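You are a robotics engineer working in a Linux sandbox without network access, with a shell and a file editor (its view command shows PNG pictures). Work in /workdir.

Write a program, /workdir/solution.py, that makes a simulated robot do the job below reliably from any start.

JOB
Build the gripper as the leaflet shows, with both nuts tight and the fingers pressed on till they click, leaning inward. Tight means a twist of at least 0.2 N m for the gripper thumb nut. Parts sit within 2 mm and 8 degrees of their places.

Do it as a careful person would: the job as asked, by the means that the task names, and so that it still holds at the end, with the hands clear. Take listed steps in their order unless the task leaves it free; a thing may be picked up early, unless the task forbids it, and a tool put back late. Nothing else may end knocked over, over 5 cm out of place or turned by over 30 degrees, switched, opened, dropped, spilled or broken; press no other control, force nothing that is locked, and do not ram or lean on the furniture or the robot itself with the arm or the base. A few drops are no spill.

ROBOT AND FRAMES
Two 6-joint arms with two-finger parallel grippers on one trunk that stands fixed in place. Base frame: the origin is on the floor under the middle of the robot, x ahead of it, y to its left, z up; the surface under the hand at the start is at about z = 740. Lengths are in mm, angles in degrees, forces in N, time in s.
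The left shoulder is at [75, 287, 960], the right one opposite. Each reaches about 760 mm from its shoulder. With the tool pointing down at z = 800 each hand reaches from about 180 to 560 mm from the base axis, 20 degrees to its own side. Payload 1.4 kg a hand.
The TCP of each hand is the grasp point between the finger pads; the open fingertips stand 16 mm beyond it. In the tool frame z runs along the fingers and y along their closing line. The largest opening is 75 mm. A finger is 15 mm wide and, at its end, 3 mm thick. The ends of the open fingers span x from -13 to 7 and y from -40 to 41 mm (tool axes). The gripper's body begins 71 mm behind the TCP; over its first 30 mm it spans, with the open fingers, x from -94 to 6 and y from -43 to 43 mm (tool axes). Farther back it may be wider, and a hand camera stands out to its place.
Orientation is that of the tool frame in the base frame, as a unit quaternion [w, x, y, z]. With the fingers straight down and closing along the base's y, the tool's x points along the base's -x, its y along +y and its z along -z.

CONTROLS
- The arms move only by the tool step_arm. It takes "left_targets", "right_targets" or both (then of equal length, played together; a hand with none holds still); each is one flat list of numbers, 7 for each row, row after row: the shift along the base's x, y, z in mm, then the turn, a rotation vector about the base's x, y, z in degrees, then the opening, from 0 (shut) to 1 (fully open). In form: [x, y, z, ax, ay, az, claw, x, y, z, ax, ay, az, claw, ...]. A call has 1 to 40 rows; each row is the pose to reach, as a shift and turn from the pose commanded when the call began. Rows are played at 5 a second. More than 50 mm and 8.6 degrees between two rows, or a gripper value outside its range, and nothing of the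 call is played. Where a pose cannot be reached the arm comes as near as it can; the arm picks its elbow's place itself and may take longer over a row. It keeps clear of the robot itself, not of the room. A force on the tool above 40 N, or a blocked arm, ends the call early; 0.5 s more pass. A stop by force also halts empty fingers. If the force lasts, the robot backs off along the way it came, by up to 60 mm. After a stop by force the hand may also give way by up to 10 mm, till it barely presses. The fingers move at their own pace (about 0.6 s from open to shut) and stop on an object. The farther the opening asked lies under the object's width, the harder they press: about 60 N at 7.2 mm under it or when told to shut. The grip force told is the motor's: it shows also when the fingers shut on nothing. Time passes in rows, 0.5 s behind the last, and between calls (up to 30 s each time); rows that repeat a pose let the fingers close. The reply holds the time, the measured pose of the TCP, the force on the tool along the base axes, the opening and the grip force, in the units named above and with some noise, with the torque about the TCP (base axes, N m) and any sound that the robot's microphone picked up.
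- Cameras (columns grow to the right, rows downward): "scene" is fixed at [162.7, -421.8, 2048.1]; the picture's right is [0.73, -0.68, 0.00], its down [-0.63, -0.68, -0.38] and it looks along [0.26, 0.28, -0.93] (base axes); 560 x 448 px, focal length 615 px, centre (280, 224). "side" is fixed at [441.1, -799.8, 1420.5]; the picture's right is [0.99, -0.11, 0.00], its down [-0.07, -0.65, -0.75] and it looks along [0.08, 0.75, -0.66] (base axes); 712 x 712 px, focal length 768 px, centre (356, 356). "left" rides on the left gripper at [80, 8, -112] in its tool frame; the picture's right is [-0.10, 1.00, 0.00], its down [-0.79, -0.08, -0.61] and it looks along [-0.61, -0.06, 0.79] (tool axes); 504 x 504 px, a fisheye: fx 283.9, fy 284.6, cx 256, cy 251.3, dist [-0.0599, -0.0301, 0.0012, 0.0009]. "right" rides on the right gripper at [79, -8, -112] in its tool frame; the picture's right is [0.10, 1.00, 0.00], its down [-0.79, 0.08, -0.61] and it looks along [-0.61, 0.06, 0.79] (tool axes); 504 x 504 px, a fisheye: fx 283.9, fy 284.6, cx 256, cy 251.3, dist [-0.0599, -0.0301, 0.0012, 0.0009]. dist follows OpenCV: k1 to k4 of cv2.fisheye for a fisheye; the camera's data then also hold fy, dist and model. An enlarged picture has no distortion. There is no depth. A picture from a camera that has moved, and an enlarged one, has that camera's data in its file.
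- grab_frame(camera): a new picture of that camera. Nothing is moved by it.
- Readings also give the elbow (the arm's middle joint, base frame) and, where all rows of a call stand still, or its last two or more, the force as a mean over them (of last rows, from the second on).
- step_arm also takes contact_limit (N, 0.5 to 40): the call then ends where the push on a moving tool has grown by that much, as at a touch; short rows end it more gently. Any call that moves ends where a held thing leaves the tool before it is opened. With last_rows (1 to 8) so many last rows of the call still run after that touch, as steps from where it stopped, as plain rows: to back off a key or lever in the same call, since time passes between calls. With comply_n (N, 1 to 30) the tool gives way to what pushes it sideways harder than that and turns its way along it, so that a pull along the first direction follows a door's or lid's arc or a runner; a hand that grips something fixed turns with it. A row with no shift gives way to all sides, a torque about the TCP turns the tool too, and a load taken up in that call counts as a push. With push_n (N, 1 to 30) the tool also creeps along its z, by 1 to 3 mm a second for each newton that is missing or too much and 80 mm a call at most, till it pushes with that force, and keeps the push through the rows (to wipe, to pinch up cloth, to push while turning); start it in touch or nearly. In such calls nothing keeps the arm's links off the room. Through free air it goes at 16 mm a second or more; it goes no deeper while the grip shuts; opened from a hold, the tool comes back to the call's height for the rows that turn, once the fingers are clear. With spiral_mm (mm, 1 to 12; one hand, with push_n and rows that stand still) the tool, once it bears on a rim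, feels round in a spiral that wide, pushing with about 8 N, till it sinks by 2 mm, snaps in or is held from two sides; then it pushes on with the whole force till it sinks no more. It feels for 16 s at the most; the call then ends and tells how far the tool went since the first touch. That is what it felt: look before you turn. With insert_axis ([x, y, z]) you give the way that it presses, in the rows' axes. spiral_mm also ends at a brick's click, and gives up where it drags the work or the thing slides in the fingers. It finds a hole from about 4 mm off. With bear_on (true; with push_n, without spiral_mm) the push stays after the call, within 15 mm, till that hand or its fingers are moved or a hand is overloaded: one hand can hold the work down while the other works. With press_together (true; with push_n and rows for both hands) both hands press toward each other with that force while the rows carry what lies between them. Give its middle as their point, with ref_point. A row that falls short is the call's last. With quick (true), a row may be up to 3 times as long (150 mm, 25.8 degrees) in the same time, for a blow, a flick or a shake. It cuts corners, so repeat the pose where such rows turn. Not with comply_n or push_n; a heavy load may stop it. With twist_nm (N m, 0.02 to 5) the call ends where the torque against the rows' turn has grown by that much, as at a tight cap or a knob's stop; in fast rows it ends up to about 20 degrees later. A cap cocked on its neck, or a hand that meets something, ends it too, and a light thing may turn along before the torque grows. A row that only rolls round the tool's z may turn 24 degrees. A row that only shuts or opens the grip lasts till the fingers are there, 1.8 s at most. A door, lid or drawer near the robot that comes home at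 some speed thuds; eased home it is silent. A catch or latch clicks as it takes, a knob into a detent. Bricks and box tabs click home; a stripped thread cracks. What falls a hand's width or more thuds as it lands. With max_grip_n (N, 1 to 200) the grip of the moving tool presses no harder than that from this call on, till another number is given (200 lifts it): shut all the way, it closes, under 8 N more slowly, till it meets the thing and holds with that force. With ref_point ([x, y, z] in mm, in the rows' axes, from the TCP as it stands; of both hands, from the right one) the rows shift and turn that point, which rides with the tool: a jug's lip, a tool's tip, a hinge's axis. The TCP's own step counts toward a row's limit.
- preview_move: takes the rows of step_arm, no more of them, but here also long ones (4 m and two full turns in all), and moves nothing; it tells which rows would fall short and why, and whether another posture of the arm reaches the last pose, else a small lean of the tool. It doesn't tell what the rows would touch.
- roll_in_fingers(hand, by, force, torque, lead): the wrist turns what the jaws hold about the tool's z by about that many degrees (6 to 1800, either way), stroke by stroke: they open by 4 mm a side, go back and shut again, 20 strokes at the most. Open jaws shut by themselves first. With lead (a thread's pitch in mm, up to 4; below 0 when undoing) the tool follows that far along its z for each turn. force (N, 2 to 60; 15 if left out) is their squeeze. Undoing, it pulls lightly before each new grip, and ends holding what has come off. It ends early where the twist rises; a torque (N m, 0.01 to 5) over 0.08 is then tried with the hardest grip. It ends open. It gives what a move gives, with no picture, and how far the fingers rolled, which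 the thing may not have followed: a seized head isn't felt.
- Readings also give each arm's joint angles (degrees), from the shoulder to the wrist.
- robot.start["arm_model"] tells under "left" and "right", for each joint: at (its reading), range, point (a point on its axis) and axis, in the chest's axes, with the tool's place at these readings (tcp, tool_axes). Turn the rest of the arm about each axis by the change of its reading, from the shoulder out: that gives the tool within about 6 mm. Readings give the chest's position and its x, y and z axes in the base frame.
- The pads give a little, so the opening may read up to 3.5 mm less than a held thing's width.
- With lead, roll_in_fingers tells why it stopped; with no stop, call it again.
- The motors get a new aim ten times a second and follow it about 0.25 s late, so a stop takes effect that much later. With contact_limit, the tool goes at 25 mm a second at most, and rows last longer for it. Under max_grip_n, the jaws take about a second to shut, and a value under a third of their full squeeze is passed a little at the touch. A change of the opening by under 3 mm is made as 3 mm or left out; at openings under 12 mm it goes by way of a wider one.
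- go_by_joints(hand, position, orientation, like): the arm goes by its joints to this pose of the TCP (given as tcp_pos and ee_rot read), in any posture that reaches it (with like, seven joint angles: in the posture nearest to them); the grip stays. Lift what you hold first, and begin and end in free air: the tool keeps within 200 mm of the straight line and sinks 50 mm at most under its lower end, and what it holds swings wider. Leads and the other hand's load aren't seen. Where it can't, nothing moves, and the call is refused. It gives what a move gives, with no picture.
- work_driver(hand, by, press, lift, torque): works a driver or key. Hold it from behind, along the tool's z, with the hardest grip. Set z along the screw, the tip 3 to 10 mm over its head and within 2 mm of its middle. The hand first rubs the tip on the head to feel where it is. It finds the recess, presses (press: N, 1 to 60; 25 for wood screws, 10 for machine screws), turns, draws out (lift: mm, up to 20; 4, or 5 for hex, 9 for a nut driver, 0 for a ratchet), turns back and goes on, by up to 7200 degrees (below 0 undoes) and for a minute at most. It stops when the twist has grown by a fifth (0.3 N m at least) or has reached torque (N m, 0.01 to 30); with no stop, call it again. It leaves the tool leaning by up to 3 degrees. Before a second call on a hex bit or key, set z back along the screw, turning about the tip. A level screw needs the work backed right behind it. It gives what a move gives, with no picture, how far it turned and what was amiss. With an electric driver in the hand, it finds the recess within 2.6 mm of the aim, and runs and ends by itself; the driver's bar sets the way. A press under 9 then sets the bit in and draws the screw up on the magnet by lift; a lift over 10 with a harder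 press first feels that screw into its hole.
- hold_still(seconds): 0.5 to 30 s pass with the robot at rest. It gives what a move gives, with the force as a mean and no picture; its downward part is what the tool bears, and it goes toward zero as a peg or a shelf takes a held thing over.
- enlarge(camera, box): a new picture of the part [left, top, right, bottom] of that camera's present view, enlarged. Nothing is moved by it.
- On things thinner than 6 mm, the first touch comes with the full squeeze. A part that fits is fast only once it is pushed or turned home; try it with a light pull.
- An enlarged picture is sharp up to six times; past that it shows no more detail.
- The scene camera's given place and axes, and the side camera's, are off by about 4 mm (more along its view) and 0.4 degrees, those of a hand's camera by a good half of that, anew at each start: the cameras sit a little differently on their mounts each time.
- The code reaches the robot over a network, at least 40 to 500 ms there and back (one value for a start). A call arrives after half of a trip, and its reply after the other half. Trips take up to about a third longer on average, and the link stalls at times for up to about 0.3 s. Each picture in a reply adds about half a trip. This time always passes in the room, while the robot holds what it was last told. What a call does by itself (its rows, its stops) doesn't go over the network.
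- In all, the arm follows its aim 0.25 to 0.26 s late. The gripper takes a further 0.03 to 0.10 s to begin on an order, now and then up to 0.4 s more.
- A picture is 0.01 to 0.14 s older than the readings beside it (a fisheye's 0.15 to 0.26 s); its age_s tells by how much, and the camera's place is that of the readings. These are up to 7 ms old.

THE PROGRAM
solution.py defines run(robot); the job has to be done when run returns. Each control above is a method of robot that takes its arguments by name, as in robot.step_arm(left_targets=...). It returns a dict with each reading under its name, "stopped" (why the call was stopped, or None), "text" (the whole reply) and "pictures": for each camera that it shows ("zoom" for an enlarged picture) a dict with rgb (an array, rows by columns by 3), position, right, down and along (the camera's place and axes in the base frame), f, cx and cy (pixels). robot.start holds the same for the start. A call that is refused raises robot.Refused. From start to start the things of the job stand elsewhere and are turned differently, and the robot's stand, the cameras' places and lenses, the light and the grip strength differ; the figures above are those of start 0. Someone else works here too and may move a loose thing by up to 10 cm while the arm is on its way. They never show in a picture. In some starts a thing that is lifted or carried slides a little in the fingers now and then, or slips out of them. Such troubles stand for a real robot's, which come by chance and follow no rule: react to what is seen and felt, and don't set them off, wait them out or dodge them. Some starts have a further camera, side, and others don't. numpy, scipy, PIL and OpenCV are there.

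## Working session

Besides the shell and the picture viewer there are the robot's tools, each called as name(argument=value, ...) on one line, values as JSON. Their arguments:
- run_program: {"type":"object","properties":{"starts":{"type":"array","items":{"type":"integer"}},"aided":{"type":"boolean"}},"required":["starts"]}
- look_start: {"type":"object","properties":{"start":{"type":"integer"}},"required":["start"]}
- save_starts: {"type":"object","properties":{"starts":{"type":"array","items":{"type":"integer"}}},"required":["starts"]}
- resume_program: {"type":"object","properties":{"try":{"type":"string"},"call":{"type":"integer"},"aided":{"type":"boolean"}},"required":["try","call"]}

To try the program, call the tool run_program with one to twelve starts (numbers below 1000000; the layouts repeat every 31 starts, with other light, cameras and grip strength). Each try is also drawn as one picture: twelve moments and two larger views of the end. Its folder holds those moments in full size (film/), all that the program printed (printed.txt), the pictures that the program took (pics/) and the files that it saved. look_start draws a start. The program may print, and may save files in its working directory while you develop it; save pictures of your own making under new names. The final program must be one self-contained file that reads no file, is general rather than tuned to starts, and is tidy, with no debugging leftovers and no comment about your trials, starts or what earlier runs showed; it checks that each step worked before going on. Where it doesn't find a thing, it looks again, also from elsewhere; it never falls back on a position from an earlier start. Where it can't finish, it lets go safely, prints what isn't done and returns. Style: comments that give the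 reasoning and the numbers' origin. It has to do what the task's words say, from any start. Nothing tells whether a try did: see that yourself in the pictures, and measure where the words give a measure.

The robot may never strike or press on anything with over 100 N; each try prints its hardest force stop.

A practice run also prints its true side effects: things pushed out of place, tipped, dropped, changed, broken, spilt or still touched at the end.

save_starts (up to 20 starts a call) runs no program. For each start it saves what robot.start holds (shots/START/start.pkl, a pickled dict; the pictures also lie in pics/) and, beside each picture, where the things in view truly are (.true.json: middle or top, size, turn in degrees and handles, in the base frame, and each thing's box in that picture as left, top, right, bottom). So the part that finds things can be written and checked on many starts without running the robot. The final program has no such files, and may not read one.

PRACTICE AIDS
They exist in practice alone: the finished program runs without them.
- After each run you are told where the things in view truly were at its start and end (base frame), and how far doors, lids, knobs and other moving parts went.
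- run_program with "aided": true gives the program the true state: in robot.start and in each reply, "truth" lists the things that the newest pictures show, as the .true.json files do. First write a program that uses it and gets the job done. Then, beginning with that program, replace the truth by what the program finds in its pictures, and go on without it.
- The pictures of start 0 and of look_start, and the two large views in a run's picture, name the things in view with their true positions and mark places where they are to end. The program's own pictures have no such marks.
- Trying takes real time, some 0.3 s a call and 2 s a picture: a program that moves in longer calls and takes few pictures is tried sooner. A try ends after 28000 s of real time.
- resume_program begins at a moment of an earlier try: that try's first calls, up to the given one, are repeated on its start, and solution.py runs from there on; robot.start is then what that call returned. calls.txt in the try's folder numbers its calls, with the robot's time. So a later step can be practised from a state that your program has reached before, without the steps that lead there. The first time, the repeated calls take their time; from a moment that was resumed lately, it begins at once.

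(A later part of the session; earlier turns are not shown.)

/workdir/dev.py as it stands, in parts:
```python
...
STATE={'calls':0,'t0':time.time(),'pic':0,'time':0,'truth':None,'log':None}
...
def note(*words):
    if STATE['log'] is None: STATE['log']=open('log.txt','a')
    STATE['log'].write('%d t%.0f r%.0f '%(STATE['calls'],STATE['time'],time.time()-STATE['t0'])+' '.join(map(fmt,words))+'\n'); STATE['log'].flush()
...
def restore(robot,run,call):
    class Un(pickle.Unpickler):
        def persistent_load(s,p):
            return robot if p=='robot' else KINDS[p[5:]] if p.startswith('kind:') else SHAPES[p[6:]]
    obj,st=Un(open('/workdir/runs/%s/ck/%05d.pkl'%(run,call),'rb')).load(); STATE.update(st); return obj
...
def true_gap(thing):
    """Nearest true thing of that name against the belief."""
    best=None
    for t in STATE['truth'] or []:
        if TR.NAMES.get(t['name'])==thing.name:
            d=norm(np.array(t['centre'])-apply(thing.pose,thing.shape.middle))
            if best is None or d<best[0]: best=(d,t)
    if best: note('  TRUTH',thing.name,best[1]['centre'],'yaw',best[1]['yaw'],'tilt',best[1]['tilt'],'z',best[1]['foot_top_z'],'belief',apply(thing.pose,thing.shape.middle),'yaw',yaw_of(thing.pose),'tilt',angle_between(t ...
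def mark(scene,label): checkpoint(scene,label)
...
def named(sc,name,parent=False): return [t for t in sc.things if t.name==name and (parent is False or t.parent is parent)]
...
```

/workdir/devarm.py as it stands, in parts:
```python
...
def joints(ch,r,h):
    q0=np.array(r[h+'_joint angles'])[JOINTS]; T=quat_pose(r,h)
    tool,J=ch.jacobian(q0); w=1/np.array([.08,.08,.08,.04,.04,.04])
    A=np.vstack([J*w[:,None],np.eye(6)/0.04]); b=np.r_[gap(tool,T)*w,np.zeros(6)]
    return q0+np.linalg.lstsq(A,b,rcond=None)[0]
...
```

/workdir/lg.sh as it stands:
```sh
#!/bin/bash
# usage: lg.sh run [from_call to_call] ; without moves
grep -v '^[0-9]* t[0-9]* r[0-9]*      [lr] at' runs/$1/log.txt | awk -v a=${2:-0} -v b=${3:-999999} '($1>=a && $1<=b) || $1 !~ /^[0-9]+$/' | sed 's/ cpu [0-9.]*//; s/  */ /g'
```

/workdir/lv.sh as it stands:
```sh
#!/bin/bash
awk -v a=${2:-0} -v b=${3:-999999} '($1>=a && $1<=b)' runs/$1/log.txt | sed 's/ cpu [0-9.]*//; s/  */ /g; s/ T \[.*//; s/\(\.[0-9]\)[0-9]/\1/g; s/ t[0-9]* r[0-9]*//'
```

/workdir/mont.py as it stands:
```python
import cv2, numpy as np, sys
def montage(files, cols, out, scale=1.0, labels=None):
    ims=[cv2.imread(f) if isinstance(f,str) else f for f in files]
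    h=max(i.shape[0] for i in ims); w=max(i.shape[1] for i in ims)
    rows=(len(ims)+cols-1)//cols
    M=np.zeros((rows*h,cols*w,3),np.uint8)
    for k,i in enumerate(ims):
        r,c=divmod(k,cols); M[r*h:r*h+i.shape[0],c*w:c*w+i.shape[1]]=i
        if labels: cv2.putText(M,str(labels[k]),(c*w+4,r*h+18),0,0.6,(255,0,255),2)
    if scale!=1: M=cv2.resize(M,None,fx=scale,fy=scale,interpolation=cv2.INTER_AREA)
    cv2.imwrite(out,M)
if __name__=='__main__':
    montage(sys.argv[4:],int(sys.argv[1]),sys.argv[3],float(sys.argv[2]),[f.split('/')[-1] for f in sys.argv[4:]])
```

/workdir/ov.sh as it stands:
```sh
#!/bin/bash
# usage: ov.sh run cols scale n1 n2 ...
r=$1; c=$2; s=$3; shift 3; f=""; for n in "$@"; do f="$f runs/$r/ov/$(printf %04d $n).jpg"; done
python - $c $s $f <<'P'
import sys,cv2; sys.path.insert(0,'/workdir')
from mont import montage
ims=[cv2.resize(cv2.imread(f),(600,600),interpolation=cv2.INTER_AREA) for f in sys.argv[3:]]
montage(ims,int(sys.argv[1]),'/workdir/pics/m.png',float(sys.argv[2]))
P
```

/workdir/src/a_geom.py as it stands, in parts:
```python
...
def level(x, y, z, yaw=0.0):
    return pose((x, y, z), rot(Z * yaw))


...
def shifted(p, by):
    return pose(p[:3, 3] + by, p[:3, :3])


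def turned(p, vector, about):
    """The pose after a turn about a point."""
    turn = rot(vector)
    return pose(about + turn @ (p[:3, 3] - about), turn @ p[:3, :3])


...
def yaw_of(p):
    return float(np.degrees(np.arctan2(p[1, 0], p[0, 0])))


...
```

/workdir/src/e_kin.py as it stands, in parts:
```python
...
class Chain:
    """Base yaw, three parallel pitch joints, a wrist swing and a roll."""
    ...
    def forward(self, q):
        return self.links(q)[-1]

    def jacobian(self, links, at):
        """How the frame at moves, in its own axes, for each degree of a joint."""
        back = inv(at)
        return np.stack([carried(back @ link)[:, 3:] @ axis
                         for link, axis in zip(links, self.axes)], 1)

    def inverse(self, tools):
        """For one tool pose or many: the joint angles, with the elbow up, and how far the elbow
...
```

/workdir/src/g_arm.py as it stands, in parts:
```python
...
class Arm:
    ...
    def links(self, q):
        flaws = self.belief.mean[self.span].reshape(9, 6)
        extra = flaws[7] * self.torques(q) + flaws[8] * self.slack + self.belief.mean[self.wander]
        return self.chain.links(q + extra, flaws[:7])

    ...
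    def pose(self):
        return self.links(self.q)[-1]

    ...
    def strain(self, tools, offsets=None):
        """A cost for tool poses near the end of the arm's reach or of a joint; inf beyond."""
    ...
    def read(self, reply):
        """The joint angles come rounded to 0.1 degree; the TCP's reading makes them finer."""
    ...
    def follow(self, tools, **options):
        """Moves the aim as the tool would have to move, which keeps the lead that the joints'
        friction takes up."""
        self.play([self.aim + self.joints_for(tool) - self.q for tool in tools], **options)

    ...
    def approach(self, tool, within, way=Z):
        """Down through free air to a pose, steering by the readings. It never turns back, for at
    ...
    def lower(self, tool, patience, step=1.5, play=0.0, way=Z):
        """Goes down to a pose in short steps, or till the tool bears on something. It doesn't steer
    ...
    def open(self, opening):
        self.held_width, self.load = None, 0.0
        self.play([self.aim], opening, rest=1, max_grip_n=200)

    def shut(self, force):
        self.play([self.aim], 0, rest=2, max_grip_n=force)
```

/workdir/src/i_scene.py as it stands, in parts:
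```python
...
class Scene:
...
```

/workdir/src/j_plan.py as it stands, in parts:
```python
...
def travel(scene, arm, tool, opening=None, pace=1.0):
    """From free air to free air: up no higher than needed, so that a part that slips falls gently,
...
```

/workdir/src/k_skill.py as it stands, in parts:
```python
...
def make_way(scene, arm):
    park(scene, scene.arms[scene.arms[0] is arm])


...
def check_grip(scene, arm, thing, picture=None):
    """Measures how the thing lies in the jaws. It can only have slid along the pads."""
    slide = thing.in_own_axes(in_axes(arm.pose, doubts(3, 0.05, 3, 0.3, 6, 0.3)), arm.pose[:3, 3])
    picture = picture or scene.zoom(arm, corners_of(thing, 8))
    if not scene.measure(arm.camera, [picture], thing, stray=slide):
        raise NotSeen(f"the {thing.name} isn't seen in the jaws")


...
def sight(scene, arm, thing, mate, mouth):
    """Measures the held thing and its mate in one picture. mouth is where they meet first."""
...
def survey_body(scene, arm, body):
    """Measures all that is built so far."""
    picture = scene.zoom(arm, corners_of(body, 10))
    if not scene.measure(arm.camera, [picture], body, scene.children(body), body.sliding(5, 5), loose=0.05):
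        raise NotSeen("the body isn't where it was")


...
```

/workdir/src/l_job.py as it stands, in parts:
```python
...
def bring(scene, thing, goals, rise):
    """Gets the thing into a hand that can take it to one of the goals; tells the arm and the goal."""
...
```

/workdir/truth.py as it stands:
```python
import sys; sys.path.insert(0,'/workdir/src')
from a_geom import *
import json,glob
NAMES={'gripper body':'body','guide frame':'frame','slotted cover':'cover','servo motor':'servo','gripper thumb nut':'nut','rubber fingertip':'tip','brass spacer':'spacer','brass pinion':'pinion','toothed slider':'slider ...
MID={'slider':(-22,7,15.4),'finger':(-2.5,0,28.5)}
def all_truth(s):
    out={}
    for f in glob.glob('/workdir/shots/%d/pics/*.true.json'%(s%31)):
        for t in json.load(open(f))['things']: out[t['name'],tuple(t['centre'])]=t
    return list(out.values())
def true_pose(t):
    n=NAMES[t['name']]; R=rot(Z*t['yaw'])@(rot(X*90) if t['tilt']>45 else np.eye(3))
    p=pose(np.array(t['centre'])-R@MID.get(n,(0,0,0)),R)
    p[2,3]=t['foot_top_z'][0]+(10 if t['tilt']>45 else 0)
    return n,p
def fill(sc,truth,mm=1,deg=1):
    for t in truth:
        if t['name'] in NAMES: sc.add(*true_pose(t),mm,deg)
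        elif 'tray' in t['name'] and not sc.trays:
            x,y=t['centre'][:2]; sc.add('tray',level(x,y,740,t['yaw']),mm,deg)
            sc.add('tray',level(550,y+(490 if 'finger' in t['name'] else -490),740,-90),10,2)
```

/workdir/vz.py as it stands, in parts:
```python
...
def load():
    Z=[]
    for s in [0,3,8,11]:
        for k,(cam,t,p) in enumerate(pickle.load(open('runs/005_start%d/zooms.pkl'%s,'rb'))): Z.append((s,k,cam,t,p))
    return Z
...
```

```bash
cd /workdir; ./lg.sh 013_start0 500 | cut -c1-140 | grep -v '^ ' | sed 's/ t[0-9]* r[0-9]*//; s/ sd .*//'; ls runs/013_start0/ov | tail -1
```

```text
511 lowered pinion pressed 4.22 left [0.76 -0.12 -0.20 -0.02 0.06 -0.17]
519 m70 body +5 q 0.72 n 433 d [0.09 -0.17 0.14 -0.03 -0.01 -0.01]
520 m71 pinion +0 q 0.76 n 199 d [0.12 0.43 -0.09 -0.09 -0.01 -0.07]
520 TRUTH pinion [351.0, -5.0, 803.0] yaw -90.00 tilt 0 z [798.0, 808.0] belief [349.24 -7.90 802.76] yaw -89.46 tilt 0.14
520 CHECKPOINT 520 pinion
520 PLAN slider left cost 0.01 width 12.00 goal 0 tilt 0.00 0.05
522 m72 slider +0 q 0.60 n 400 d [-1.57 -1.09 -0.21 0.02 0.05 -0.09]
528 m73 slider +0 q 0.65 n 445 d [0.05 0.04 -0.34 -0.03 0.04 0.03]
541 m74 slider +0 held q 0.58 n 352 d [0.05 0.17 0.01 -0.02 -0.54 0.24]
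541 CHECKPOINT 541 held slider
543 m75 body +5 q 0.74 n 438 d [0.78 0.47 0.13 0.02 -0.06 0.05]
544 m76 slider +0 held q 0.63 n 366 d [-0.05 -0.01 0.02 0.13 -0.05 -0.01]
554 m77 slider +0 held q 0.63 n 369 d [-0.04 -0.02 0.03 0.14 -0.01 -0.01]
554 m78 body +5 q 0.64 n 294 d [0.59 -0.84 0.72 -0.18 -0.09 -0.09]
554 m79 frame +0 q 0.78 n 163 d [-0.17 -0.19 -0.04 0.18 0.02 -0.21]
562 m80 slider +0 held q 0.65 n 361 d [-0.02 -0.01 0.02 0.05 -0.01 -0.02]
562 m81 body +5 q 0.67 n 289 d [0.01 0.13 0.07 -0.03 0.02 -0.01]
562 m82 frame +0 q 0.78 n 157 d [-0.15 0.12 -0.05 0.14 -0.03 -0.03]
573 lowered slider pressed 5.57 left [0.84 -0.09 8.91 -0.26 -0.36 0.34]
580 lowered slider pressed 6.59 left [-0.00 -0.32 8.63 -0.47 -0.46 -0.35]
586 lowered slider pressed 5.30 left [-0.54 -0.73 8.63 -0.25 -0.24 -0.25]
593 lowered slider pressed 5.88 left [-0.67 -0.31 8.10 -0.39 0.01 -0.36]
598 lowered slider pressed 4.35 left [-1.14 0.01 -0.34 -0.09 0.61 -0.17]
606 m83 body +6 q 0.61 n 448 d [-0.35 -0.36 -0.24 -0.01 -0.01 -0.06]
607 m84 slider +0 q 0.63 n 337 d [-0.73 -0.01 -0.05 -0.07 -0.12 -0.28]
607 TRUTH slider [354.0, 1.0, 814.0] yaw 0.00 tilt 0 z [798.0, 829.0] belief [353.27 -0.57 813.22] yaw 0.12 tilt 0.28
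607 CHECKPOINT 607 slider
607 PLAN slider left cost 2.13 width 10.80 goal 0 tilt 0.00 0.27
609 m85 slider +0 q 0.61 n 579 d [-0.57 -1.80 0.08 -0.02 -0.02 -0.38]
616 m86 slider +0 q 0.59 n 518 d [-0.25 0.54 -0.13 0.05 -0.02 0.03]
626 m87 slider +0 held q 0.60 n 412 d [0.22 -0.01 -0.28 -0.10 -0.63 -0.63]
626 CHECKPOINT 626 held slider
628 m88 body +6 q 0.69 n 417 d [0.26 -0.22 0.25 -0.04 -0.05 0.03]
629 m89 slider +0 held q 0.64 n 413 d [0.03 -0.09 -0.08 0.30 0.13 -0.01]
638 m90 slider +0 held q 0.65 n 411 d [0.01 -0.00 0.03 0.32 0.04 0.00]
638 m91 body +6 q 0.59 n 414 d [-0.37 -0.48 0.20 -0.03 -0.05 -0.03]
638 m92 frame +0 q 0.78 n 184 d [0.01 -0.09 0.27 -0.10 -0.08 -0.06]
642 m93 slider +0 held q 0.65 n 388 d [0.00 0.01 0.04 0.19 0.02 0.01]
642 m94 body +6 q 0.60 n 412 d [-0.08 -0.11 -0.13 0.01 -0.03 0.01]
642 m95 frame +0 q 0.80 n 164 d [0.06 -0.14 0.02 -0.02 -0.02 -0.02]
656 lowered slider pressed 5.02 left [0.08 -0.26 -0.29 0.13 -0.35 -0.19]
664 m96 body +7 q 0.70 n 512 d [-0.33 -0.06 -0.05 0.01 0.02 -0.03]
665 m97 slider +0 q 0.63 n 352 d [-0.25 0.41 0.28 -0.32 -0.10 -0.00]
665 TRUTH slider [347.0, -13.0, 814.0] yaw 180.00 tilt 0 z [798.0, 829.0] belief [346.17 -13.89 813.49] yaw -179.64 tilt 0.22
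665 CHECKPOINT 665 slider
665 PLAN cover right cost 25.96 width 21.50 goal None tilt 7.00 7.00
668 m98 cover +0 q 0.71 n 318 d [6.00 -6.33 -0.06 0.13 -0.61 0.60]
674 m99 cover +0 q 0.72 n 247 d [-0.17 -0.12 -0.52 0.23 -0.04 0.04]
688 m100 cover +0 held q 0.74 n 205 d [-0.01 -0.14 -1.84 0.30 2.99 -0.13]
690 m101 cover +0 held q 0.71 n 206 d [-0.02 -0.05 -0.02 0.09 -0.04 -0.07]
708 m102 cover +0 q 0.70 n 264 d [1.96 2.22 3.70 0.76 0.17 -0.74]
708 PLAN cover left cost 0.91 width 58.00 goal 0 tilt 0.01 0.04
711 m103 cover +0 q 0.67 n 316 d [1.41 -5.74 -0.28 -0.07 0.04 -0.20]
717 m104 cover +0 q 0.71 n 316 d [-0.87 -0.15 -0.51 0.09 0.14 -0.07]
723 m105 cover +0 held q 0.74 n 295 d [0.71 -0.37 0.28 -0.07 -0.25 -0.04]
723 CHECKPOINT 723 held cover
725 m106 body +7 q 0.65 n 294 d [0.29 0.24 -0.15 0.03 -0.02 0.05]
726 m107 cover +0 held q 0.77 n 295 d [-0.01 0.01 0.03 -0.05 0.03 -0.02]
732 m108 cover +0 held q 0.75 n 295 d [-0.05 0.00 0.03 -0.04 0.01 -0.02]
732 m109 body +7 q 0.57 n 143 d [0.55 -0.87 0.25 -0.12 -0.11 -0.03]
736 m110 cover +0 held q 0.73 n 295 d [-0.02 -0.01 0.01 0.06 0.00 -0.00]
736 m111 body +7 q 0.58 n 135 d [0.10 -0.55 -0.02 -0.07 -0.06 -0.02]
752 lowered cover pressed 10.82 left [0.01 -0.51 5.21 -0.21 -0.20 0.07]
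766 lowered cover pressed 10.49 left [-0.45 -0.40 2.35 -0.41 -0.27 -0.29]
772 lowered cover pressed 5.24 left [-0.50 -0.44 -0.08 -0.43 -0.29 -0.15]
779 m112 body +8 q 0.66 n 198 d [-0.67 -0.39 0.17 -0.01 0.02 -0.05]
780 m113 cover +0 q 0.73 n 174 d [-0.53 0.06 0.37 0.07 -0.04 0.15]
780 TRUTH cover [350.0, -6.0, 812.0] yaw 0.00 tilt 0 z [809.0, 815.0] belief [348.84 -6.49 811.42] yaw 0.37 tilt 0.10
780 CHECKPOINT 780 cover
780 END
0113.jpg
```

```bash
cd /workdir; cat > t6.py <<'E'
import sys; sys.path.insert(0,'src')
from j_plan import *
import pickle
np.set_printoptions(precision=3,suppress=True,linewidth=170)
start=pickle.load(open('shots/0/start.pkl','rb'))
for side,hand in((1,'left'),(-1,'right')):
    ch=Chain(start,hand); d=np.vstack([np.loadtxt('runs/%s/joints.txt'%r) for r in sys.argv[1:]]); d=d[d[:,1]==side]
    taus=[]
    for r in d:
        q=r[3:9]; L=ch.links(q); J=ch.jacobian(L,pose(L[-1][:3,3]))  # per degree, room axes
        taus.append((J[:3].T@r[15:18]/1000*57.3+J[3:].T@r[18:21]))
    taus=np.array(taus); lead=d[:,9:15]-d[:,3:9]
    for j in range(6):
        A=np.c_[lead[:,j],np.ones(len(d))]; c=np.linalg.lstsq(A,taus[:,j],rcond=None)[0]
        print(hand,j,'K Nm/deg %.3f'%c[0],'bias %.2f'%c[1],'res %.2f'%(taus[:,j]-A@c).std(),'sd tau %.2f lead %.2f'%(taus[:,j].std(),lead[:,j].std()))
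E
python t6.py 011_start0 013_start0; ./lv.sh 013_start0 737 772 | grep -v ' m[0-9]'| cut -c1-150
```

```text
left 0 K Nm/deg -0.503 bias 0.03 res 0.32 sd tau 0.33 lead 0.17
left 1 K Nm/deg -0.796 bias -0.24 res 1.02 sd tau 1.13 lead 0.63
left 2 K Nm/deg -1.556 bias 0.11 res 1.05 sd tau 1.40 lead 0.60
left 3 K Nm/deg 0.354 bias 0.12 res 0.89 sd tau 0.92 lead 0.67
left 4 K Nm/deg -0.102 bias 0.00 res 0.12 sd tau 0.14 lead 0.53
left 5 K Nm/deg -0.124 bias 0.00 res 0.15 sd tau 0.16 lead 0.37
right 0 K Nm/deg -0.407 bias 0.08 res 0.34 sd tau 0.35 lead 0.23
right 1 K Nm/deg 0.269 bias -0.37 res 1.09 sd tau 1.11 lead 0.67
right 2 K Nm/deg -1.741 bias -0.20 res 1.50 sd tau 1.74 lead 0.51
right 3 K Nm/deg -0.244 bias -0.19 res 1.41 sd tau 1.41 lead 0.53
right 4 K Nm/deg 0.014 bias -0.05 res 0.11 sd tau 0.11 lead 0.43
right 5 K Nm/deg -0.247 bias -0.03 res 0.26 sd tau 0.28 lead 0.45
737 l at [344.9 -6.6 848.1] moved [0.0 0.0 -1.5 0.0 -0.0 0.0] aim+ [-0.1 0.0 -1.6] lead [-3.2 0.0 -1.7] w 57.5 F [0.9 -0.8 0.8]
738 l at [343.8 -5.9 846.1] moved [-1.1 0.6 -1.9 0.1 0.1 0.2] aim+ [-0.1 0.0 -1.4] lead [-2.2 -0.6 -1.1] w 57.5 F [-3.4 4.0 0.0]
739 l at [343.7 -6.0 844.5] moved [-0.1 -0.0 -1.5 0.0 0.1 -0.0] aim+ [0.5 -0.3 -1.4] lead [-1.9 -1.3 -1.0] w 57.5 F [-0.6 2.2 0.0]
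740 l at [344.7 -6.9 842.7] moved [0.9 -0.9 -1.8 -0.1 -0.1 0.0] aim+ [0.6 -0.3 -1.4] lead [-2.2 -0.6 -0.8] w 57.5 F [-0.1 0.1 1.2]
741 l at [344.6 -6.9 842.7] moved [-0.0 0.0 -0.0 0.0 0.0 0.0] aim+ [0.0 0.2 -1.5] lead [-2.1 -0.4 -2.3] w 57.5 F [0.2 0.3 -0.3]
742 l at [344.2 -6.4 839.9] moved [-0.4 0.4 -2.7 0.2 0.2 -0.0] aim+ [0.0 0.2 -1.5] lead [-1.7 -0.8 -0.9] w 57.5 F [-1.0 0.3 0.0]
743 l at [344.8 -6.8 837.4] moved [0.6 -0.3 -2.5 -0.2 -0.2 0.0] aim+ [-0.0 -0.0 -3.4] lead [-2.1 -0.2 -1.9] w 57.5 F [1.2 0.0 0.6]
744 l at [345.1 -6.9 833.5] moved [0.2 -0.0 -3.9 0.0 -0.0 -0.0] aim+ [-0.1 0.0 -3.4] lead [-2.6 -0.2 -1.5] w 57.5 F [1.3 -0.1 0.3]
745 l at [345.0 -6.8 832.0] moved [-0.0 0.0 -1.4 0.0 0.0 -0.0] aim+ [-0.2 0.1 -3.0] lead [-2.8 -0.2 -3.1] w 57.5 F [1.6 -1.1 3.7]
746 l at [345.0 -6.9 832.0] moved [-0.0 -0.0 -0.0 -0.0 0.0 0.0] aim+ [-0.2 0.0 -2.3] lead [-2.7 0.2 -5.5] w 57.5 F [1.8 -0.4 3.4]
747 l at [345.0 -7.1 832.0] moved [0.0 -0.1 -0.0 -0.0 0.0 -0.0] aim+ [-0.2 0.1 -2.3] lead [-2.9 0.5 -7.7] w 57.5 F [4.4 -3.5 5.5]
748 l at [345.0 -7.1 831.9] moved [0.0 0.0 -0.0 0.0 0.0 0.0] aim+ [-0.2 0.2 -2.3] lead [-3.2 0.7 -10.0] w 57.5 F [4.8 -2.3 6.5]
749 l at [345.0 -7.1 831.7] moved [0.0 -0.0 -0.2 -0.0 -0.0 -0.0] aim+ [-0.2 0.2 -2.2] lead [-3.6 0.9 -12.0] w 57.5 F [4.5 -3.2 7.3]
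750 l at [344.6 -6.9 830.6] moved [-0.3 0.1 -1.0 -0.1 -0.1 0.0] aim+ [-0.3 0.2 -2.1] lead [-3.7 1.2 -14.1] w 57.5 F [3.7 -3.3 6.5]
751 l at [344.6 -7.0 830.5] moved [-0.0 -0.0 -0.0 -0.0 0.0 -0.0] aim+ [-0.1 0.0 -1.6] lead [-3.9 1.2 -15.5] w 57.5 F [4.3 -2.9 9.2]
752 l at [344.7 -7.0 830.5] moved [0.0 -0.0 -0.0 -0.0 -0.0 0.0] aim+ [-0.1 0.1 -1.5] lead [-3.9 1.5 -17.2] w 57.5 F [4.9 -2.9 8.9]
752 lowered cover pressed 10.8 left [0.0 -0.5 5.2 -0.2 -0.2 0.0]
753 l at [344.3 -6.6 827.5] moved [-0.3 0.4 -2.9 -0.1 -0.1 -0.3] aim+ [0.0 -0.0 -0.0] lead [-3.6 1.0 -14.3] w 57.5 F [1.8 -1.2 7.4]
754 l at [344.1 -6.6 828.1] moved [-0.2 0.0 0.5 -0.0 0.0 -0.0] aim+ [0.2 -0.1 8.7] lead [-3.5 0.2 -6.1] w 57.5 F [-1.0 0.1 3.4]
755 l at [344.1 -6.7 828.0] moved [-0.0 -0.1 -0.0 -0.0 0.0 0.0] aim+ [-0.0 -0.0 -1.2] lead [-3.2 0.6 -7.1] w 57.5 F [-0.7 2.9 3.3]
756 l at [344.2 -6.7 827.9] moved [0.0 -0.0 -0.0 -0.0 -0.0 -0.0] aim+ [-0.0 -0.0 -1.1] lead [-3.3 0.6 -8.1] w 57.5 F [-1.5 2.8 4.7]
757 l at [344.2 -6.7 827.9] moved [0.0 -0.0 -0.0 0.0 -0.0 0.0] aim+ [-0.0 -0.0 -1.0] lead [-3.3 0.7 -9.1] w 57.5 F [-1.8 1.1 5.6]
758 l at [344.1 -6.7 827.9] moved [-0.0 0.0 -0.0 0.0 0.0 0.0] aim+ [-0.0 0.0 -1.0] lead [-3.3 0.7 -10.1] w 57.5 F [-0.1 1.5 5.6]
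759 l at [344.1 -6.6 827.9] moved [0.0 0.0 -0.0 0.0 -0.0 -0.0] aim+ [-0.0 0.0 -0.9] lead [-3.4 0.6 -11.0] w 57.5 F [-0.2 1.3 5.1]
760 l at [344.1 -6.6 827.8] moved [0.0 0.0 -0.0 0.0 -0.0 0.0] aim+ [-0.0 0.0 -0.9] lead [-3.4 0.6 -11.9] w 57.5 F [-0.9 1.0 6.4]
761 l at [344.2 -6.8 827.8] moved [0.0 -0.1 -0.0 -0.0 0.0 -0.0] aim+ [-0.0 0.0 -0.9] lead [-3.8 0.5 -12.7] w 57.5 F [-0.3 2.5 5.7]
762 l at [344.1 -6.7 827.8] moved [-0.0 0.0 -0.0 0.0 0.0 0.0] aim+ [-0.0 0.0 -0.8] lead [-3.7 0.5 -13.6] w 57.5 F [-1.0 0.6 7.7]
763 l at [344.1 -6.7 827.8] moved [0.0 0.0 0.0 0.0 0.0 0.0] aim+ [-0.0 0.0 -0.8] lead [-3.8 0.5 -14.5] w 57.5 F [-0.2 0.4 7.0]
764 l at [344.1 -6.7 827.8] moved [0.0 0.0 0.0 0.0 0.0 0.0] aim+ [-0.0 0.0 -0.8] lead [-3.8 0.5 -15.4] w 57.5 F [-0.5 0.1 6.9]
765 l at [344.2 -6.8 827.7] moved [0.0 -0.0 -0.0 -0.0 -0.0 0.0] aim+ [-0.0 0.0 -0.8] lead [-3.8 0.6 -16.1] w 57.5 F [0.2 0.1 7.6]
766 l at [344.2 -6.8 827.6] moved [0.0 -0.0 -0.0 0.0 -0.0 0.0] aim+ [-0.0 0.0 -0.7] lead [-3.9 0.6 -16.8] w 57.5 F [1.6 0.8 8.3]
766 lowered cover pressed 10.4 left [-0.4 -0.4 2.3 -0.4 -0.2 -0.2]
767 l at [344.3 -6.9 825.1] moved [0.0 -0.1 -2.5 -0.0 -0.0 0.1] aim+ [-0.0 0.0 -0.0] lead [-3.6 0.9 -13.7] w 57.5 F [-1.2 1.5 7.1]
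768 l at [344.1 -6.8 825.5] moved [-0.1 0.1 0.4 0.0 0.0 -0.0] aim+ [0.2 -0.1 8.4] lead [-3.3 0.3 -6.0] w 57.5 F [-2.4 3.0 2.8]
769 l at [344.1 -6.9 825.4] moved [-0.0 -0.0 -0.0 -0.0 0.0 0.0] aim+ [-0.0 -0.0 -1.4] lead [-3.5 0.2 -7.3] w 57.5 F [-2.5 2.1 3.8]
770 l at [344.1 -6.9 825.4] moved [0.0 0.0 0.0 0.0 0.0 0.0] aim+ [-0.0 -0.0 -1.4] lead [-3.5 0.2 -8.8] w 57.5 F [-2.2 2.9 4.0]
771 l at [344.1 -6.8 825.2] moved [-0.0 0.0 -0.1 -0.0 0.0 0.0] aim+ [-0.0 0.0 -1.4] lead [-3.5 0.3 -10.1] w 57.5 F [-1.7 1.2 4.4]
772 l at [344.1 -6.8 825.2] moved [0.0 0.0 -0.0 0.0 -0.0 -0.0] aim+ [-0.0 0.0 -1.4] lead [-3.5 0.5 -11.5] w 57.5 F [0.2 2.1 5.6]
772 lowered cover pressed 5.2 left [-0.5 -0.4 -0.0 -0.4 -0.2 -0.1]
```

```bash
cd /workdir; grep ' r at' runs/010_start0/log.txt | awk '$1>=36 && $1<=56' | sed 's/.*lead/lead/' | cut -c1-110 | sed -n '1p;3p;5,9p;14,20p'; cat > solution.py <<'E'
import sys; sys.path.insert(0,'/workdir')
from dev import *
@guarded
def run(robot):
    sc=restore(robot,'013_start0',780)
    body=named(sc,'body')[0]
    nut=named(sc,'nut')[0]; arm=sc.arms[1]
    seat=lambda: body.pose@level(66,0,74.6)
    alikes=list(nut.kind.alike)
    # start with the roll near one end
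    arm,goal=bring(sc,nut,[seat()@a for a in alikes],14)
    best=None
    for a in alikes:
        t=seat()@a@inv(nut.local); t2=turned(t,-Z*150,seat()[:3,3])
        c=max(arm.strain(t),arm.strain(t2),arm.strain(turned(t,-Z*75,seat()[:3,3]))); note('alike',yaw_of(t),c,arm.chain.inverse(t)[0])
        c=c+abs(arm.chain.inverse(turned(t,-Z*75,seat()[:3,3]))[0][5])/100
        if best is None or c<best[0]: best=(c,a)
    a=best[1]
    def tool(h): return shifted(seat()@a@inv(nut.local),Z*h)
    travel(sc,arm,tool(40)); survey_body(sc,arm,body); check_grip(sc,arm,nut)
    arm.approach(tool(18),0.6); sight(sc,arm,nut,body,seat()[:3,3]+Z*14)
    arm.approach(tool(16),0.35)
    p=arm.lower(tool(-2),7,play=0.2); note('pressed',p,gap(seat(),nut.pose)[:3])
    sight(sc,arm,nut,body,seat()[:3,3]+Z*14); note('seen',gap(seat(),nut.pose)[:3])
    mark(sc,'nut on stud')
    def turn(by,n,**k):
        s=arm.pose; c=nut.pose[:3,3]
        arm.follow([turned(s,Z*by*(i+1)/n,c) for i in range(n)],**k)
    for stroke in range(3):
        for k in range(3):
            turn(-50,8); note('turned',gap(seat(),nut.pose)[:3],yaw_of(arm.pose))
        sight(sc,arm,nut,body,seat()[:3,3]+Z*14); note('seen',gap(seat(),nut.pose)[:3]); true_gap(nut); true_gap(body)
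        arm.open(35); turn(150,24); arm.shut(30); note('back',gap(seat(),nut.pose)[:3],arm.width)
    mark(sc,'strokes')
E
```

```text
lead [0.57 3.24 -5.53] w 75.0 F [-5.70 -3.20 0.90] T [-0.02 0.05 0.03]
lead [0.17 2.89 -3.45] w 75.0 F [-7.30 -4.10 0.40] T [-0.02 0.04 0.02]
lead [6.21 5.69 22.21] w 57.9 F [-2.80 -1.30 -8.00] T [0.27 -0.16 0.06]
lead [-1.10 9.26 19.62] w 57.9 F [5.80 5.50 -5.80] T [0.07 0.00 -0.05]
lead [-1.34 18.80 24.52] w 57.9 F [5.60 2.40 -6.90] T [-0.03 -0.09 -0.14]
lead [5.31 16.06 28.18] w 57.9 F [-5.60 -7.20 -9.80] T [-0.01 -0.04 -0.01]
lead [8.90 12.56 30.01] w 57.9 F [-3.90 -2.70 -11.20] T [0.05 -0.03 -0.04]
lead [8.25 11.14 32.85] w 57.9 F [1.40 1.60 -13.10] T [0.15 -0.08 0.05]
lead [7.59 11.58 30.96] w 57.9 F [-8.10 -5.50 -11.20] T [0.18 -0.05 0.00]
lead [6.52 11.41 28.86] w 57.9 F [-3.60 -3.50 -10.50] T [0.12 -0.02 0.00]
lead [6.59 11.69 31.90] w 57.9 F [-2.00 -2.40 -11.40] T [0.15 -0.08 0.00]
lead [1.89 4.78 14.03] w 74.9 F [1.60 1.40 -3.20] T [-0.01 -0.06 0.03]
lead [1.84 5.16 10.52] w 74.9 F [0.40 -0.20 -3.00] T [-0.03 -0.07 0.03]
```

resume_program(try="013_start0", call=780, aided=true)

```text
start 0: the program ran to its end; ended at 924 s after 57 calls; force stops 0; side effects: gr body is still touched; picture: runs/014_start0/film.png
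truly, at the start (base frame, mm): gripper body middle [520.0, -96.0, 784.0], turned -83.0 degrees; servo motor middle [548.0, 89.0, 770.0], turned -91.0 degrees; guide frame middle [622.0, 153.0, 752.0], turned -91.0 degrees; brass pinion middle [530.0, 170.0, 749.0], turned 75.0 degrees; slotted cover middle [622.0, -345.0, 755.0], turned -90.0 degrees; brass spacer middle [551.0, 234.0, 750.0], turned -91.0 degrees; toothed slider middle [484.0, 177.0, 759.0], turned -91.0 degrees; rubber fingertip middle [474.0, -381.0, 757.0], turned -96.0 degrees; brass spacer middle [483.0, 236.0, 750.0], turned -91.0 degrees; toothed slider middle [482.0, 89.0, 759.0], turned -91.0 degrees; rubber fingertip middle [542.0, -350.0, 757.0], turned 145.0 degrees; gripper thumb nut middle [519.0, -390.0, 751.0], turned 5.0 degrees; gripper finger middle [545.0, -277.0, 772.0], turned -90.0 degrees; gripper thumb nut middle [531.0, -434.0, 751.0], turned 12.0 degrees; gripper finger middle [480.0, -266.0, 754.0], turned 22.0 degrees; gripper drive tray middle [555.0, 154.0, 746.0], turned -91.0 degrees
truly, at the end (base frame, mm): gripper body middle [351.0, -7.0, 784.0], turned -1.0 degrees; servo motor middle [341.0, -7.0, 782.0], turned -1.0 degrees; guide frame middle [351.0, -7.0, 801.0], turned 179.0 degrees; brass pinion middle [351.0, -7.0, 803.0], turned -90.0 degrees; slotted cover middle [351.0, -7.0, 812.0], turned -1.0 degrees; toothed slider middle [354.0, 0.0, 814.0], turned -1.0 degrees; rubber fingertip middle [474.0, -381.0, 757.0], turned -96.0 degrees; toothed slider middle [347.0, -14.0, 814.0], turned 179.0 degrees; rubber fingertip middle [542.0, -350.0, 757.0], turned 145.0 degrees; gripper thumb nut middle [481.0, 14.0, 747.0], turned -38.0 degrees; gripper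 finger middle [545.0, -277.0, 772.0], turned -90.0 degrees; gripper thumb nut middle [531.0, -434.0, 751.0], turned 12.0 degrees; gripper finger middle [480.0, -266.0, 754.0], turned 22.0 degrees; gripper drive tray middle [555.0, 154.0, 746.0], turned -91.0 degrees; gripper finger tray middle [550.0, -345.0, 746.0], turned -90.0 degrees; gripper leaflet middle [812.0, -197.0, 873.0], turned -89.0 degrees
):
  File "/workdir/dev.py", line 102, in run
    try: f(Proxy(robot))
         ~^^^^^^^^^^^^^^
  File "solution.py", line 32, in run
    sight(sc,arm,nut,body,seat()[:3,3]+Z*14); note('seen',gap(seat(),nut.pose)[:3]); true_gap(nut); true_gap(body)
    ~~~~~^^^^^^^^^^^^^^^^^^^^^^^^^^^^^^^^^^^
  File "/workdir/src/k_skill.py", line 147, in sight
    check_grip(scene, arm, thing, picture)
    ~~~~~~~~~~^^^^^^^^^^^^^^^^^^^^^^^^^^^^
  File "/workdir/src/k_skill.py", line 47, in check_grip
    raise NotSeen(f"the {thing.name} isn't seen in the jaws")
i_scene.NotSeen: the nut isn't seen in the jaws

calls 837 real 418 cpu 3
```

```bash
cd /workdir; ./lv.sh 014_start0 803 840 | grep -v alike | cut -c1-150 | grep -v '^ '; ./ov.sh 014_start0 3 0.7 119 121 123 124 125 127
```

```text
803 r at [415.8 -6.0 854.8] moved [0.4 0.9 -0.7 0.1 -0.2 0.0] aim+ [-0.3 0.5 -2.4] lead [-1.8 4.0 3.5] w 25.0 F [3.8 3.3 0.7]
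804 r at [413.9 -6.3 850.7] moved [-1.8 -0.3 -4.1 0.1 0.3 0.1] aim+ [-0.6 -0.0 -2.0] lead [-0.6 4.4 5.6] w 25.0 F [-0.6 -2.2 -0.8]
805 r at [413.8 -6.3 850.6] moved [-0.0 0.0 -0.0 0.0 0.0 0.0] aim+ [0.5 0.1 0.0] lead [-0.0 4.5 5.7] w 25.0 F [0.1 -0.2 -0.8]
806 r at [413.8 -6.3 850.7] moved [0.0 0.0 0.1 0.0 -0.0 0.0] aim+ [0.5 0.1 0.0] lead [0.4 4.7 5.5] w 25.0 F [0.6 0.0 -1.3]
807 r at [413.9 -6.2 850.7] moved [0.0 0.0 -0.0 0.0 -0.0 -0.0] aim+ [0.5 0.0 0.0] lead [1.0 4.7 5.5] w 25.0 F [0.6 0.0 -2.3]
808 r at [413.9 -6.3 850.7] moved [-0.0 -0.0 0.0 -0.0 -0.0 0.0] aim+ [0.5 0.0 0.0] lead [1.4 4.9 5.5] w 25.0 F [-1.3 -2.7 -1.1]
809 r at [414.1 -6.3 850.8] moved [0.2 -0.0 0.0 -0.0 -0.0 -0.0] aim+ [0.5 0.0 0.0] lead [1.9 4.9 5.5] w 25.0 F [-1.7 -2.2 -1.6]
810 m119 nut +0 held q 0.6 n 69 d [0.0 -0.0 -0.0 -0.1 0.0 0.0] sd [0.1 0.0 0.2]
810 m120 body +8 q 0.6 n 119 d [0.2 0.1 0.2 0.1 0.1 -0.0] sd [0.1 0.1 0.2]
811 r at [414.4 -5.6 851.4] moved [0.2 0.4 0.4 0.3 -0.2 -0.1] aim+ [0.4 -0.0 -1.0] lead [1.7 4.1 3.9] w 25.0 F [-1.8 -2.3 -1.5]
812 r at [414.5 -5.5 851.4] moved [0.1 0.1 -0.0 0.0 -0.0 0.0] aim+ [0.2 -0.3 -1.3] lead [1.7 3.8 2.6] w 25.0 F [-1.6 -2.1 -1.2]
813 r at [414.7 -5.0 851.3] moved [0.1 0.5 -0.0 0.1 -0.0 0.2] aim+ [0.2 -0.4 -1.3] lead [1.4 3.4 1.2] w 25.0 F [-2.0 -2.9 -0.6]
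814 r at [415.9 -2.4 851.2] moved [1.2 2.5 -0.1 0.6 -0.2 0.3] aim+ [0.0 -0.7 -1.0] lead [-0.5 1.1 0.2] w 25.0 F [2.2 2.3 1.1]
815 r at [413.0 -5.3 846.6] moved [-2.8 -2.8 -4.5 -0.4 0.4 -0.0] aim+ [-0.6 -2.3 -0.0] lead [1.5 1.7 4.8] w 25.0 F [4.4 5.4 0.3]
816 r at [413.3 -5.7 846.5] moved [0.2 -0.4 -0.0 -0.0 -0.0 0.0] aim+ [1.0 -0.5 -0.0] lead [2.3 1.6 5.0] w 25.0 F [1.2 2.2 -0.1]
817 r at [413.6 -5.9 846.4] moved [0.2 -0.2 -0.1 0.0 0.0 -0.0] aim+ [0.9 -0.3 0.0] lead [2.9 1.5 5.2] w 25.0 F [0.7 1.6 -0.8]
818 r at [413.6 -5.9 846.4] moved [0.0 0.0 0.0 0.0 -0.0 0.0] aim+ [0.7 -0.1 0.0] lead [3.7 1.3 5.2] w 25.0 F [-1.1 0.1 -1.9]
819 r at [414.5 -6.9 846.4] moved [0.8 -0.9 0.0 -0.0 -0.0 -0.0] aim+ [0.7 -0.2 0.0] lead [3.6 2.1 5.2] w 25.0 F [-1.5 0.3 -1.8]
820 r at [414.6 -6.8 846.5] moved [0.1 0.0 0.0 0.0 -0.0 -0.0] aim+ [0.2 0.4 0.0] lead [3.6 2.4 5.1] w 25.0 F [-3.4 -1.4 -1.2]
821 r at [414.6 -6.8 846.4] moved [0.0 0.0 -0.0 0.0 -0.0 -0.1] aim+ [0.1 0.2 -1.5] lead [3.8 2.4 3.7] w 25.0 F [-1.3 -0.4 0.9]
822 r at [414.9 -6.3 846.5] moved [0.3 0.4 0.1 0.1 -0.0 0.0] aim+ [0.0 0.2 -1.5] lead [3.5 2.2 1.9] w 25.0 F [-1.6 -1.8 -0.7]
823 r at [415.9 -5.8 846.5] moved [0.9 0.5 -0.0 0.1 -0.2 -0.0] aim+ [0.0 0.0 -1.5] lead [2.7 1.6 0.5] w 25.0 F [-2.3 -2.1 0.2]
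824 r at [416.8 -4.8 846.6] moved [0.9 0.9 0.1 0.2 -0.2 0.0] aim+ [-0.5 -0.1 -1.5] lead [1.2 0.5 -1.1] w 25.0 F [0.5 0.6 0.3]
825 r at [417.3 -4.1 846.4] moved [0.5 0.7 -0.2 0.2 -0.1 -0.0] aim+ [-1.1 -0.7 -1.5] lead [-0.4 -0.7 -2.3] w 25.0 F [2.6 3.9 2.5]
825 pressed 7.3 [2.7 2.2 12.6]
826 m121 nut +0 held q 0.6 n 69 d [0.0 -0.0 0.0 -0.0 -0.0 -0.0] sd [0.1 0.0 0.2]
826 m122 body +8 q 0.6 n 103 d [0.6 -0.7 -0.2 -0.0 0.0 -0.1] sd [0.1 0.1 0.1]
826 seen [3.1 2.1 12.9]
826 CHECKPOINT 826 nut on stud
827 r at [415.6 -2.4 847.0] moved [-2.1 1.6 0.3 1.1 0.0 -49.5] aim+ [-0.0 0.7 -1.5] lead [0.9 -1.7 -2.6] w 25.0 F [-7.1 -6.0 -1.6]
827 turned [0.7 3.7 13.2] -78.9
828 r at [415.8 -2.4 847.6] moved [0.1 -0.0 0.5 0.1 0.0 -49.9] aim+ [-0.4 0.3 -1.2] lead [0.9 -1.5 -3.4] w 25.0 F [-1.7 -0.1 -0.5]
828 turned [0.5 3.6 13.8] -128.8
829 r at [418.4 -2.9 847.8] moved [2.6 -0.4 0.2 -0.3 -0.4 -50.1] aim+ [1.0 0.4 -0.2] lead [-0.8 -1.0 -3.8] w 25.0 F [8.4 7.0 4.0]
829 turned [2.9 3.1 14.0] -179.0
830 m123 nut +0 held q 0.5 n 70 d [0.0 0.0 -0.0 -0.0 -0.3 0.0] sd [0.1 0.0 0.2]
830 m124 body +8 q 0.6 n 144 d [1.6 0.5 0.0 -0.2 -0.1 -0.1] sd [0.1 0.1 0.2]
830 seen [1.6 2.3 13.6]
830 TRUTH nut [418.0, -4.0, 835.0] yaw -28.0 tilt 3 z [828.0, 843.0] belief [417.3 -3.8 835.0] yaw 1.3 tilt 1.6
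830 TRUTH body [351.0, -6.0, 784.0] yaw 0.0 tilt 0 z [740.0, 828.0] belief [349.8 -6.6 784.0] yaw 0.1 tilt 0.0
831 r at [417.8 -3.2 847.4] moved [0.1 0.3 -0.1 0.0 -0.0 -0.4] aim+ [0.0 0.0 0.0] lead [-0.6 -0.8 -3.4] w 35.0 F [0.1 0.6 0.5]
832 r at [418.7 -7.8 837.1] moved [0.8 -4.6 -10.2 0.8 1.9 148.8] aim+ [-0.5 -2.0 2.3] lead [0.3 0.7 6.6] w 35.0 F [6.8 5.9 -1.2]
833 r at [418.0 -6.8 836.5] moved [-0.6 1.0 -0.5 0.3 0.0 0.5] aim+ [0.0 0.0 0.0] lead [0.1 0.8 7.2] w 7.3 F [4.2 4.9 -0.8]
833 back [2.2 -0.4 2.7] 7.3
834 r at [414.4 -6.7 837.6] moved [-3.6 0.1 1.0 -0.1 0.2 -48.4] aim+ [-0.3 0.1 -1.0] lead [2.1 1.3 6.6] w 7.2 F [-0.6 -1.0 0.2]
834 turned [-1.5 -0.3 3.7] -78.2
835 r at [415.7 -5.8 837.8] moved [1.3 0.8 0.2 0.6 -0.1 -50.2] aim+ [0.1 0.8 -1.0] lead [0.9 0.8 6.1] w 7.2 F [-5.9 -6.4 0.0]
835 turned [-0.0 0.7 3.9] -128.4
836 r at [418.6 -5.5 838.1] moved [2.8 0.2 0.3 -0.5 -0.2 -50.0] aim+ [1.0 0.7 -0.1] lead [-0.9 1.2 5.8] w 7.3 F [-0.9 -0.2 0.4]
836 turned [2.9 0.7 4.3] -178.4
837 m125 nut +0 held NONE d [0.0 0.0 0.0 0.0 0.0 0.0] sd [0.1 0.0 0.2]
837 EXC Traceback (most recent call last):
837 END[ WARN:0@0.021] global loadsave.cpp:275 findDecoder imread_('runs/014_start0/ov/0127.jpg'): can't open/read file: check file path/integrity
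Traceback (most recent call last):
  File "<stdin>", line 3, in <module>
cv2.error: OpenCV(4.12.0) /io/opencv/modules/imgproc/src/resize.cpp:4208: error: (-215:Assertion failed) !ssize.empty() in function 'resize'
```

```bash
cd /workdir; cat > solution.py <<'E'
import sys; sys.path.insert(0,'/workdir')
from dev import *
@guarded
def run(robot):
    sc=Scene(robot); STATE['verbose']=False; rng=np.random.default_rng(1); out=[]
    for arm,P,yaw in ((sc.arms[1],(410,-6,905),-30),(sc.arms[0],(345,0,880),0)):
        make_way(sc,arm); ch=arm.chain
        T=pose(P,rot(Z*yaw)@rot(Y*180)); travel(sc,arm,T,30)
        q0=ch.inverse(T)[0]; down=ch.inverse(shifted(T,-Z))[0]-q0; note('dq per mm down',down)
        def tq(off): return ch.inverse(shifted(T,off))[0]
        def rows(qs,rest):
            origin=ch.forward(arm.aim); qs=list(qs)+[qs[-1]]*rest
            arm.read(robot.step_arm(**{arm.hand+'_targets':[float(v) for q in qs for v in (*gap(origin,ch.forward(q)),0.4)]})); arm.aim=qs[-1]
        side=np.array([1,0,0,0,1.5,2.0])
        def variant(name,off):
            if name=='up20 s4': return [tq(off+Z*h) for h in (20,20,16,12,8,4,0)]
            if name=='up30 s5': return [tq(off+Z*h) for h in (30,30,25,20,15,10,5,0)]
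            if name=='up20 s2': return [tq(off+Z*h) for h in (20,20,18,16,14,12,10,8,6,4,2,0)]
            if name=='all25 s4': return [tq(off+Z*h)+side*k for h,k in ((25,1),(25,1),(20,0.5),(16,0),(12,0),(8,0),(4,0),(0,0))]
            if name=='joint':
                s=-np.sign(down); s[[0,4,5]]=1; e=s*np.array([1,2.5,2.5,2.5,1.5,1.5])
                return [tq(off)+e*k for k in (1,1,0.75,0.5,0.25,0)]
            if name=='dither':
                e=np.array([0.6,1.2,1.2,1.2,0.8,0.8])
                return [tq(off)+e*k for k in (1,1,-0.85,-0.85,0.7,0.7,-0.55,-0.55,0.4,0.4,-0.25,-0.25,0.1,0)]
        for name in ('up20 s4','up30 s5','up20 s2','all25 s4','joint','dither'):
            res=[]
            for k in range(9):
                off=np.r_[rng.uniform(-1.5,1.5,2),0 if k<7 else -8]
                rows(variant(name,off),1); g=gap(shifted(T,off),ch.forward(arm.q)); res.append(g)
            res=np.array(res); m=res[1:7].mean(0)
            note(arm.hand,name,'mean',m[:3],'sd',res[1:7].std(0),'first',(res[0]-m)[:3],'deep',(res[7:]-m)[:,:3])
E
```

```text
(no output)
```

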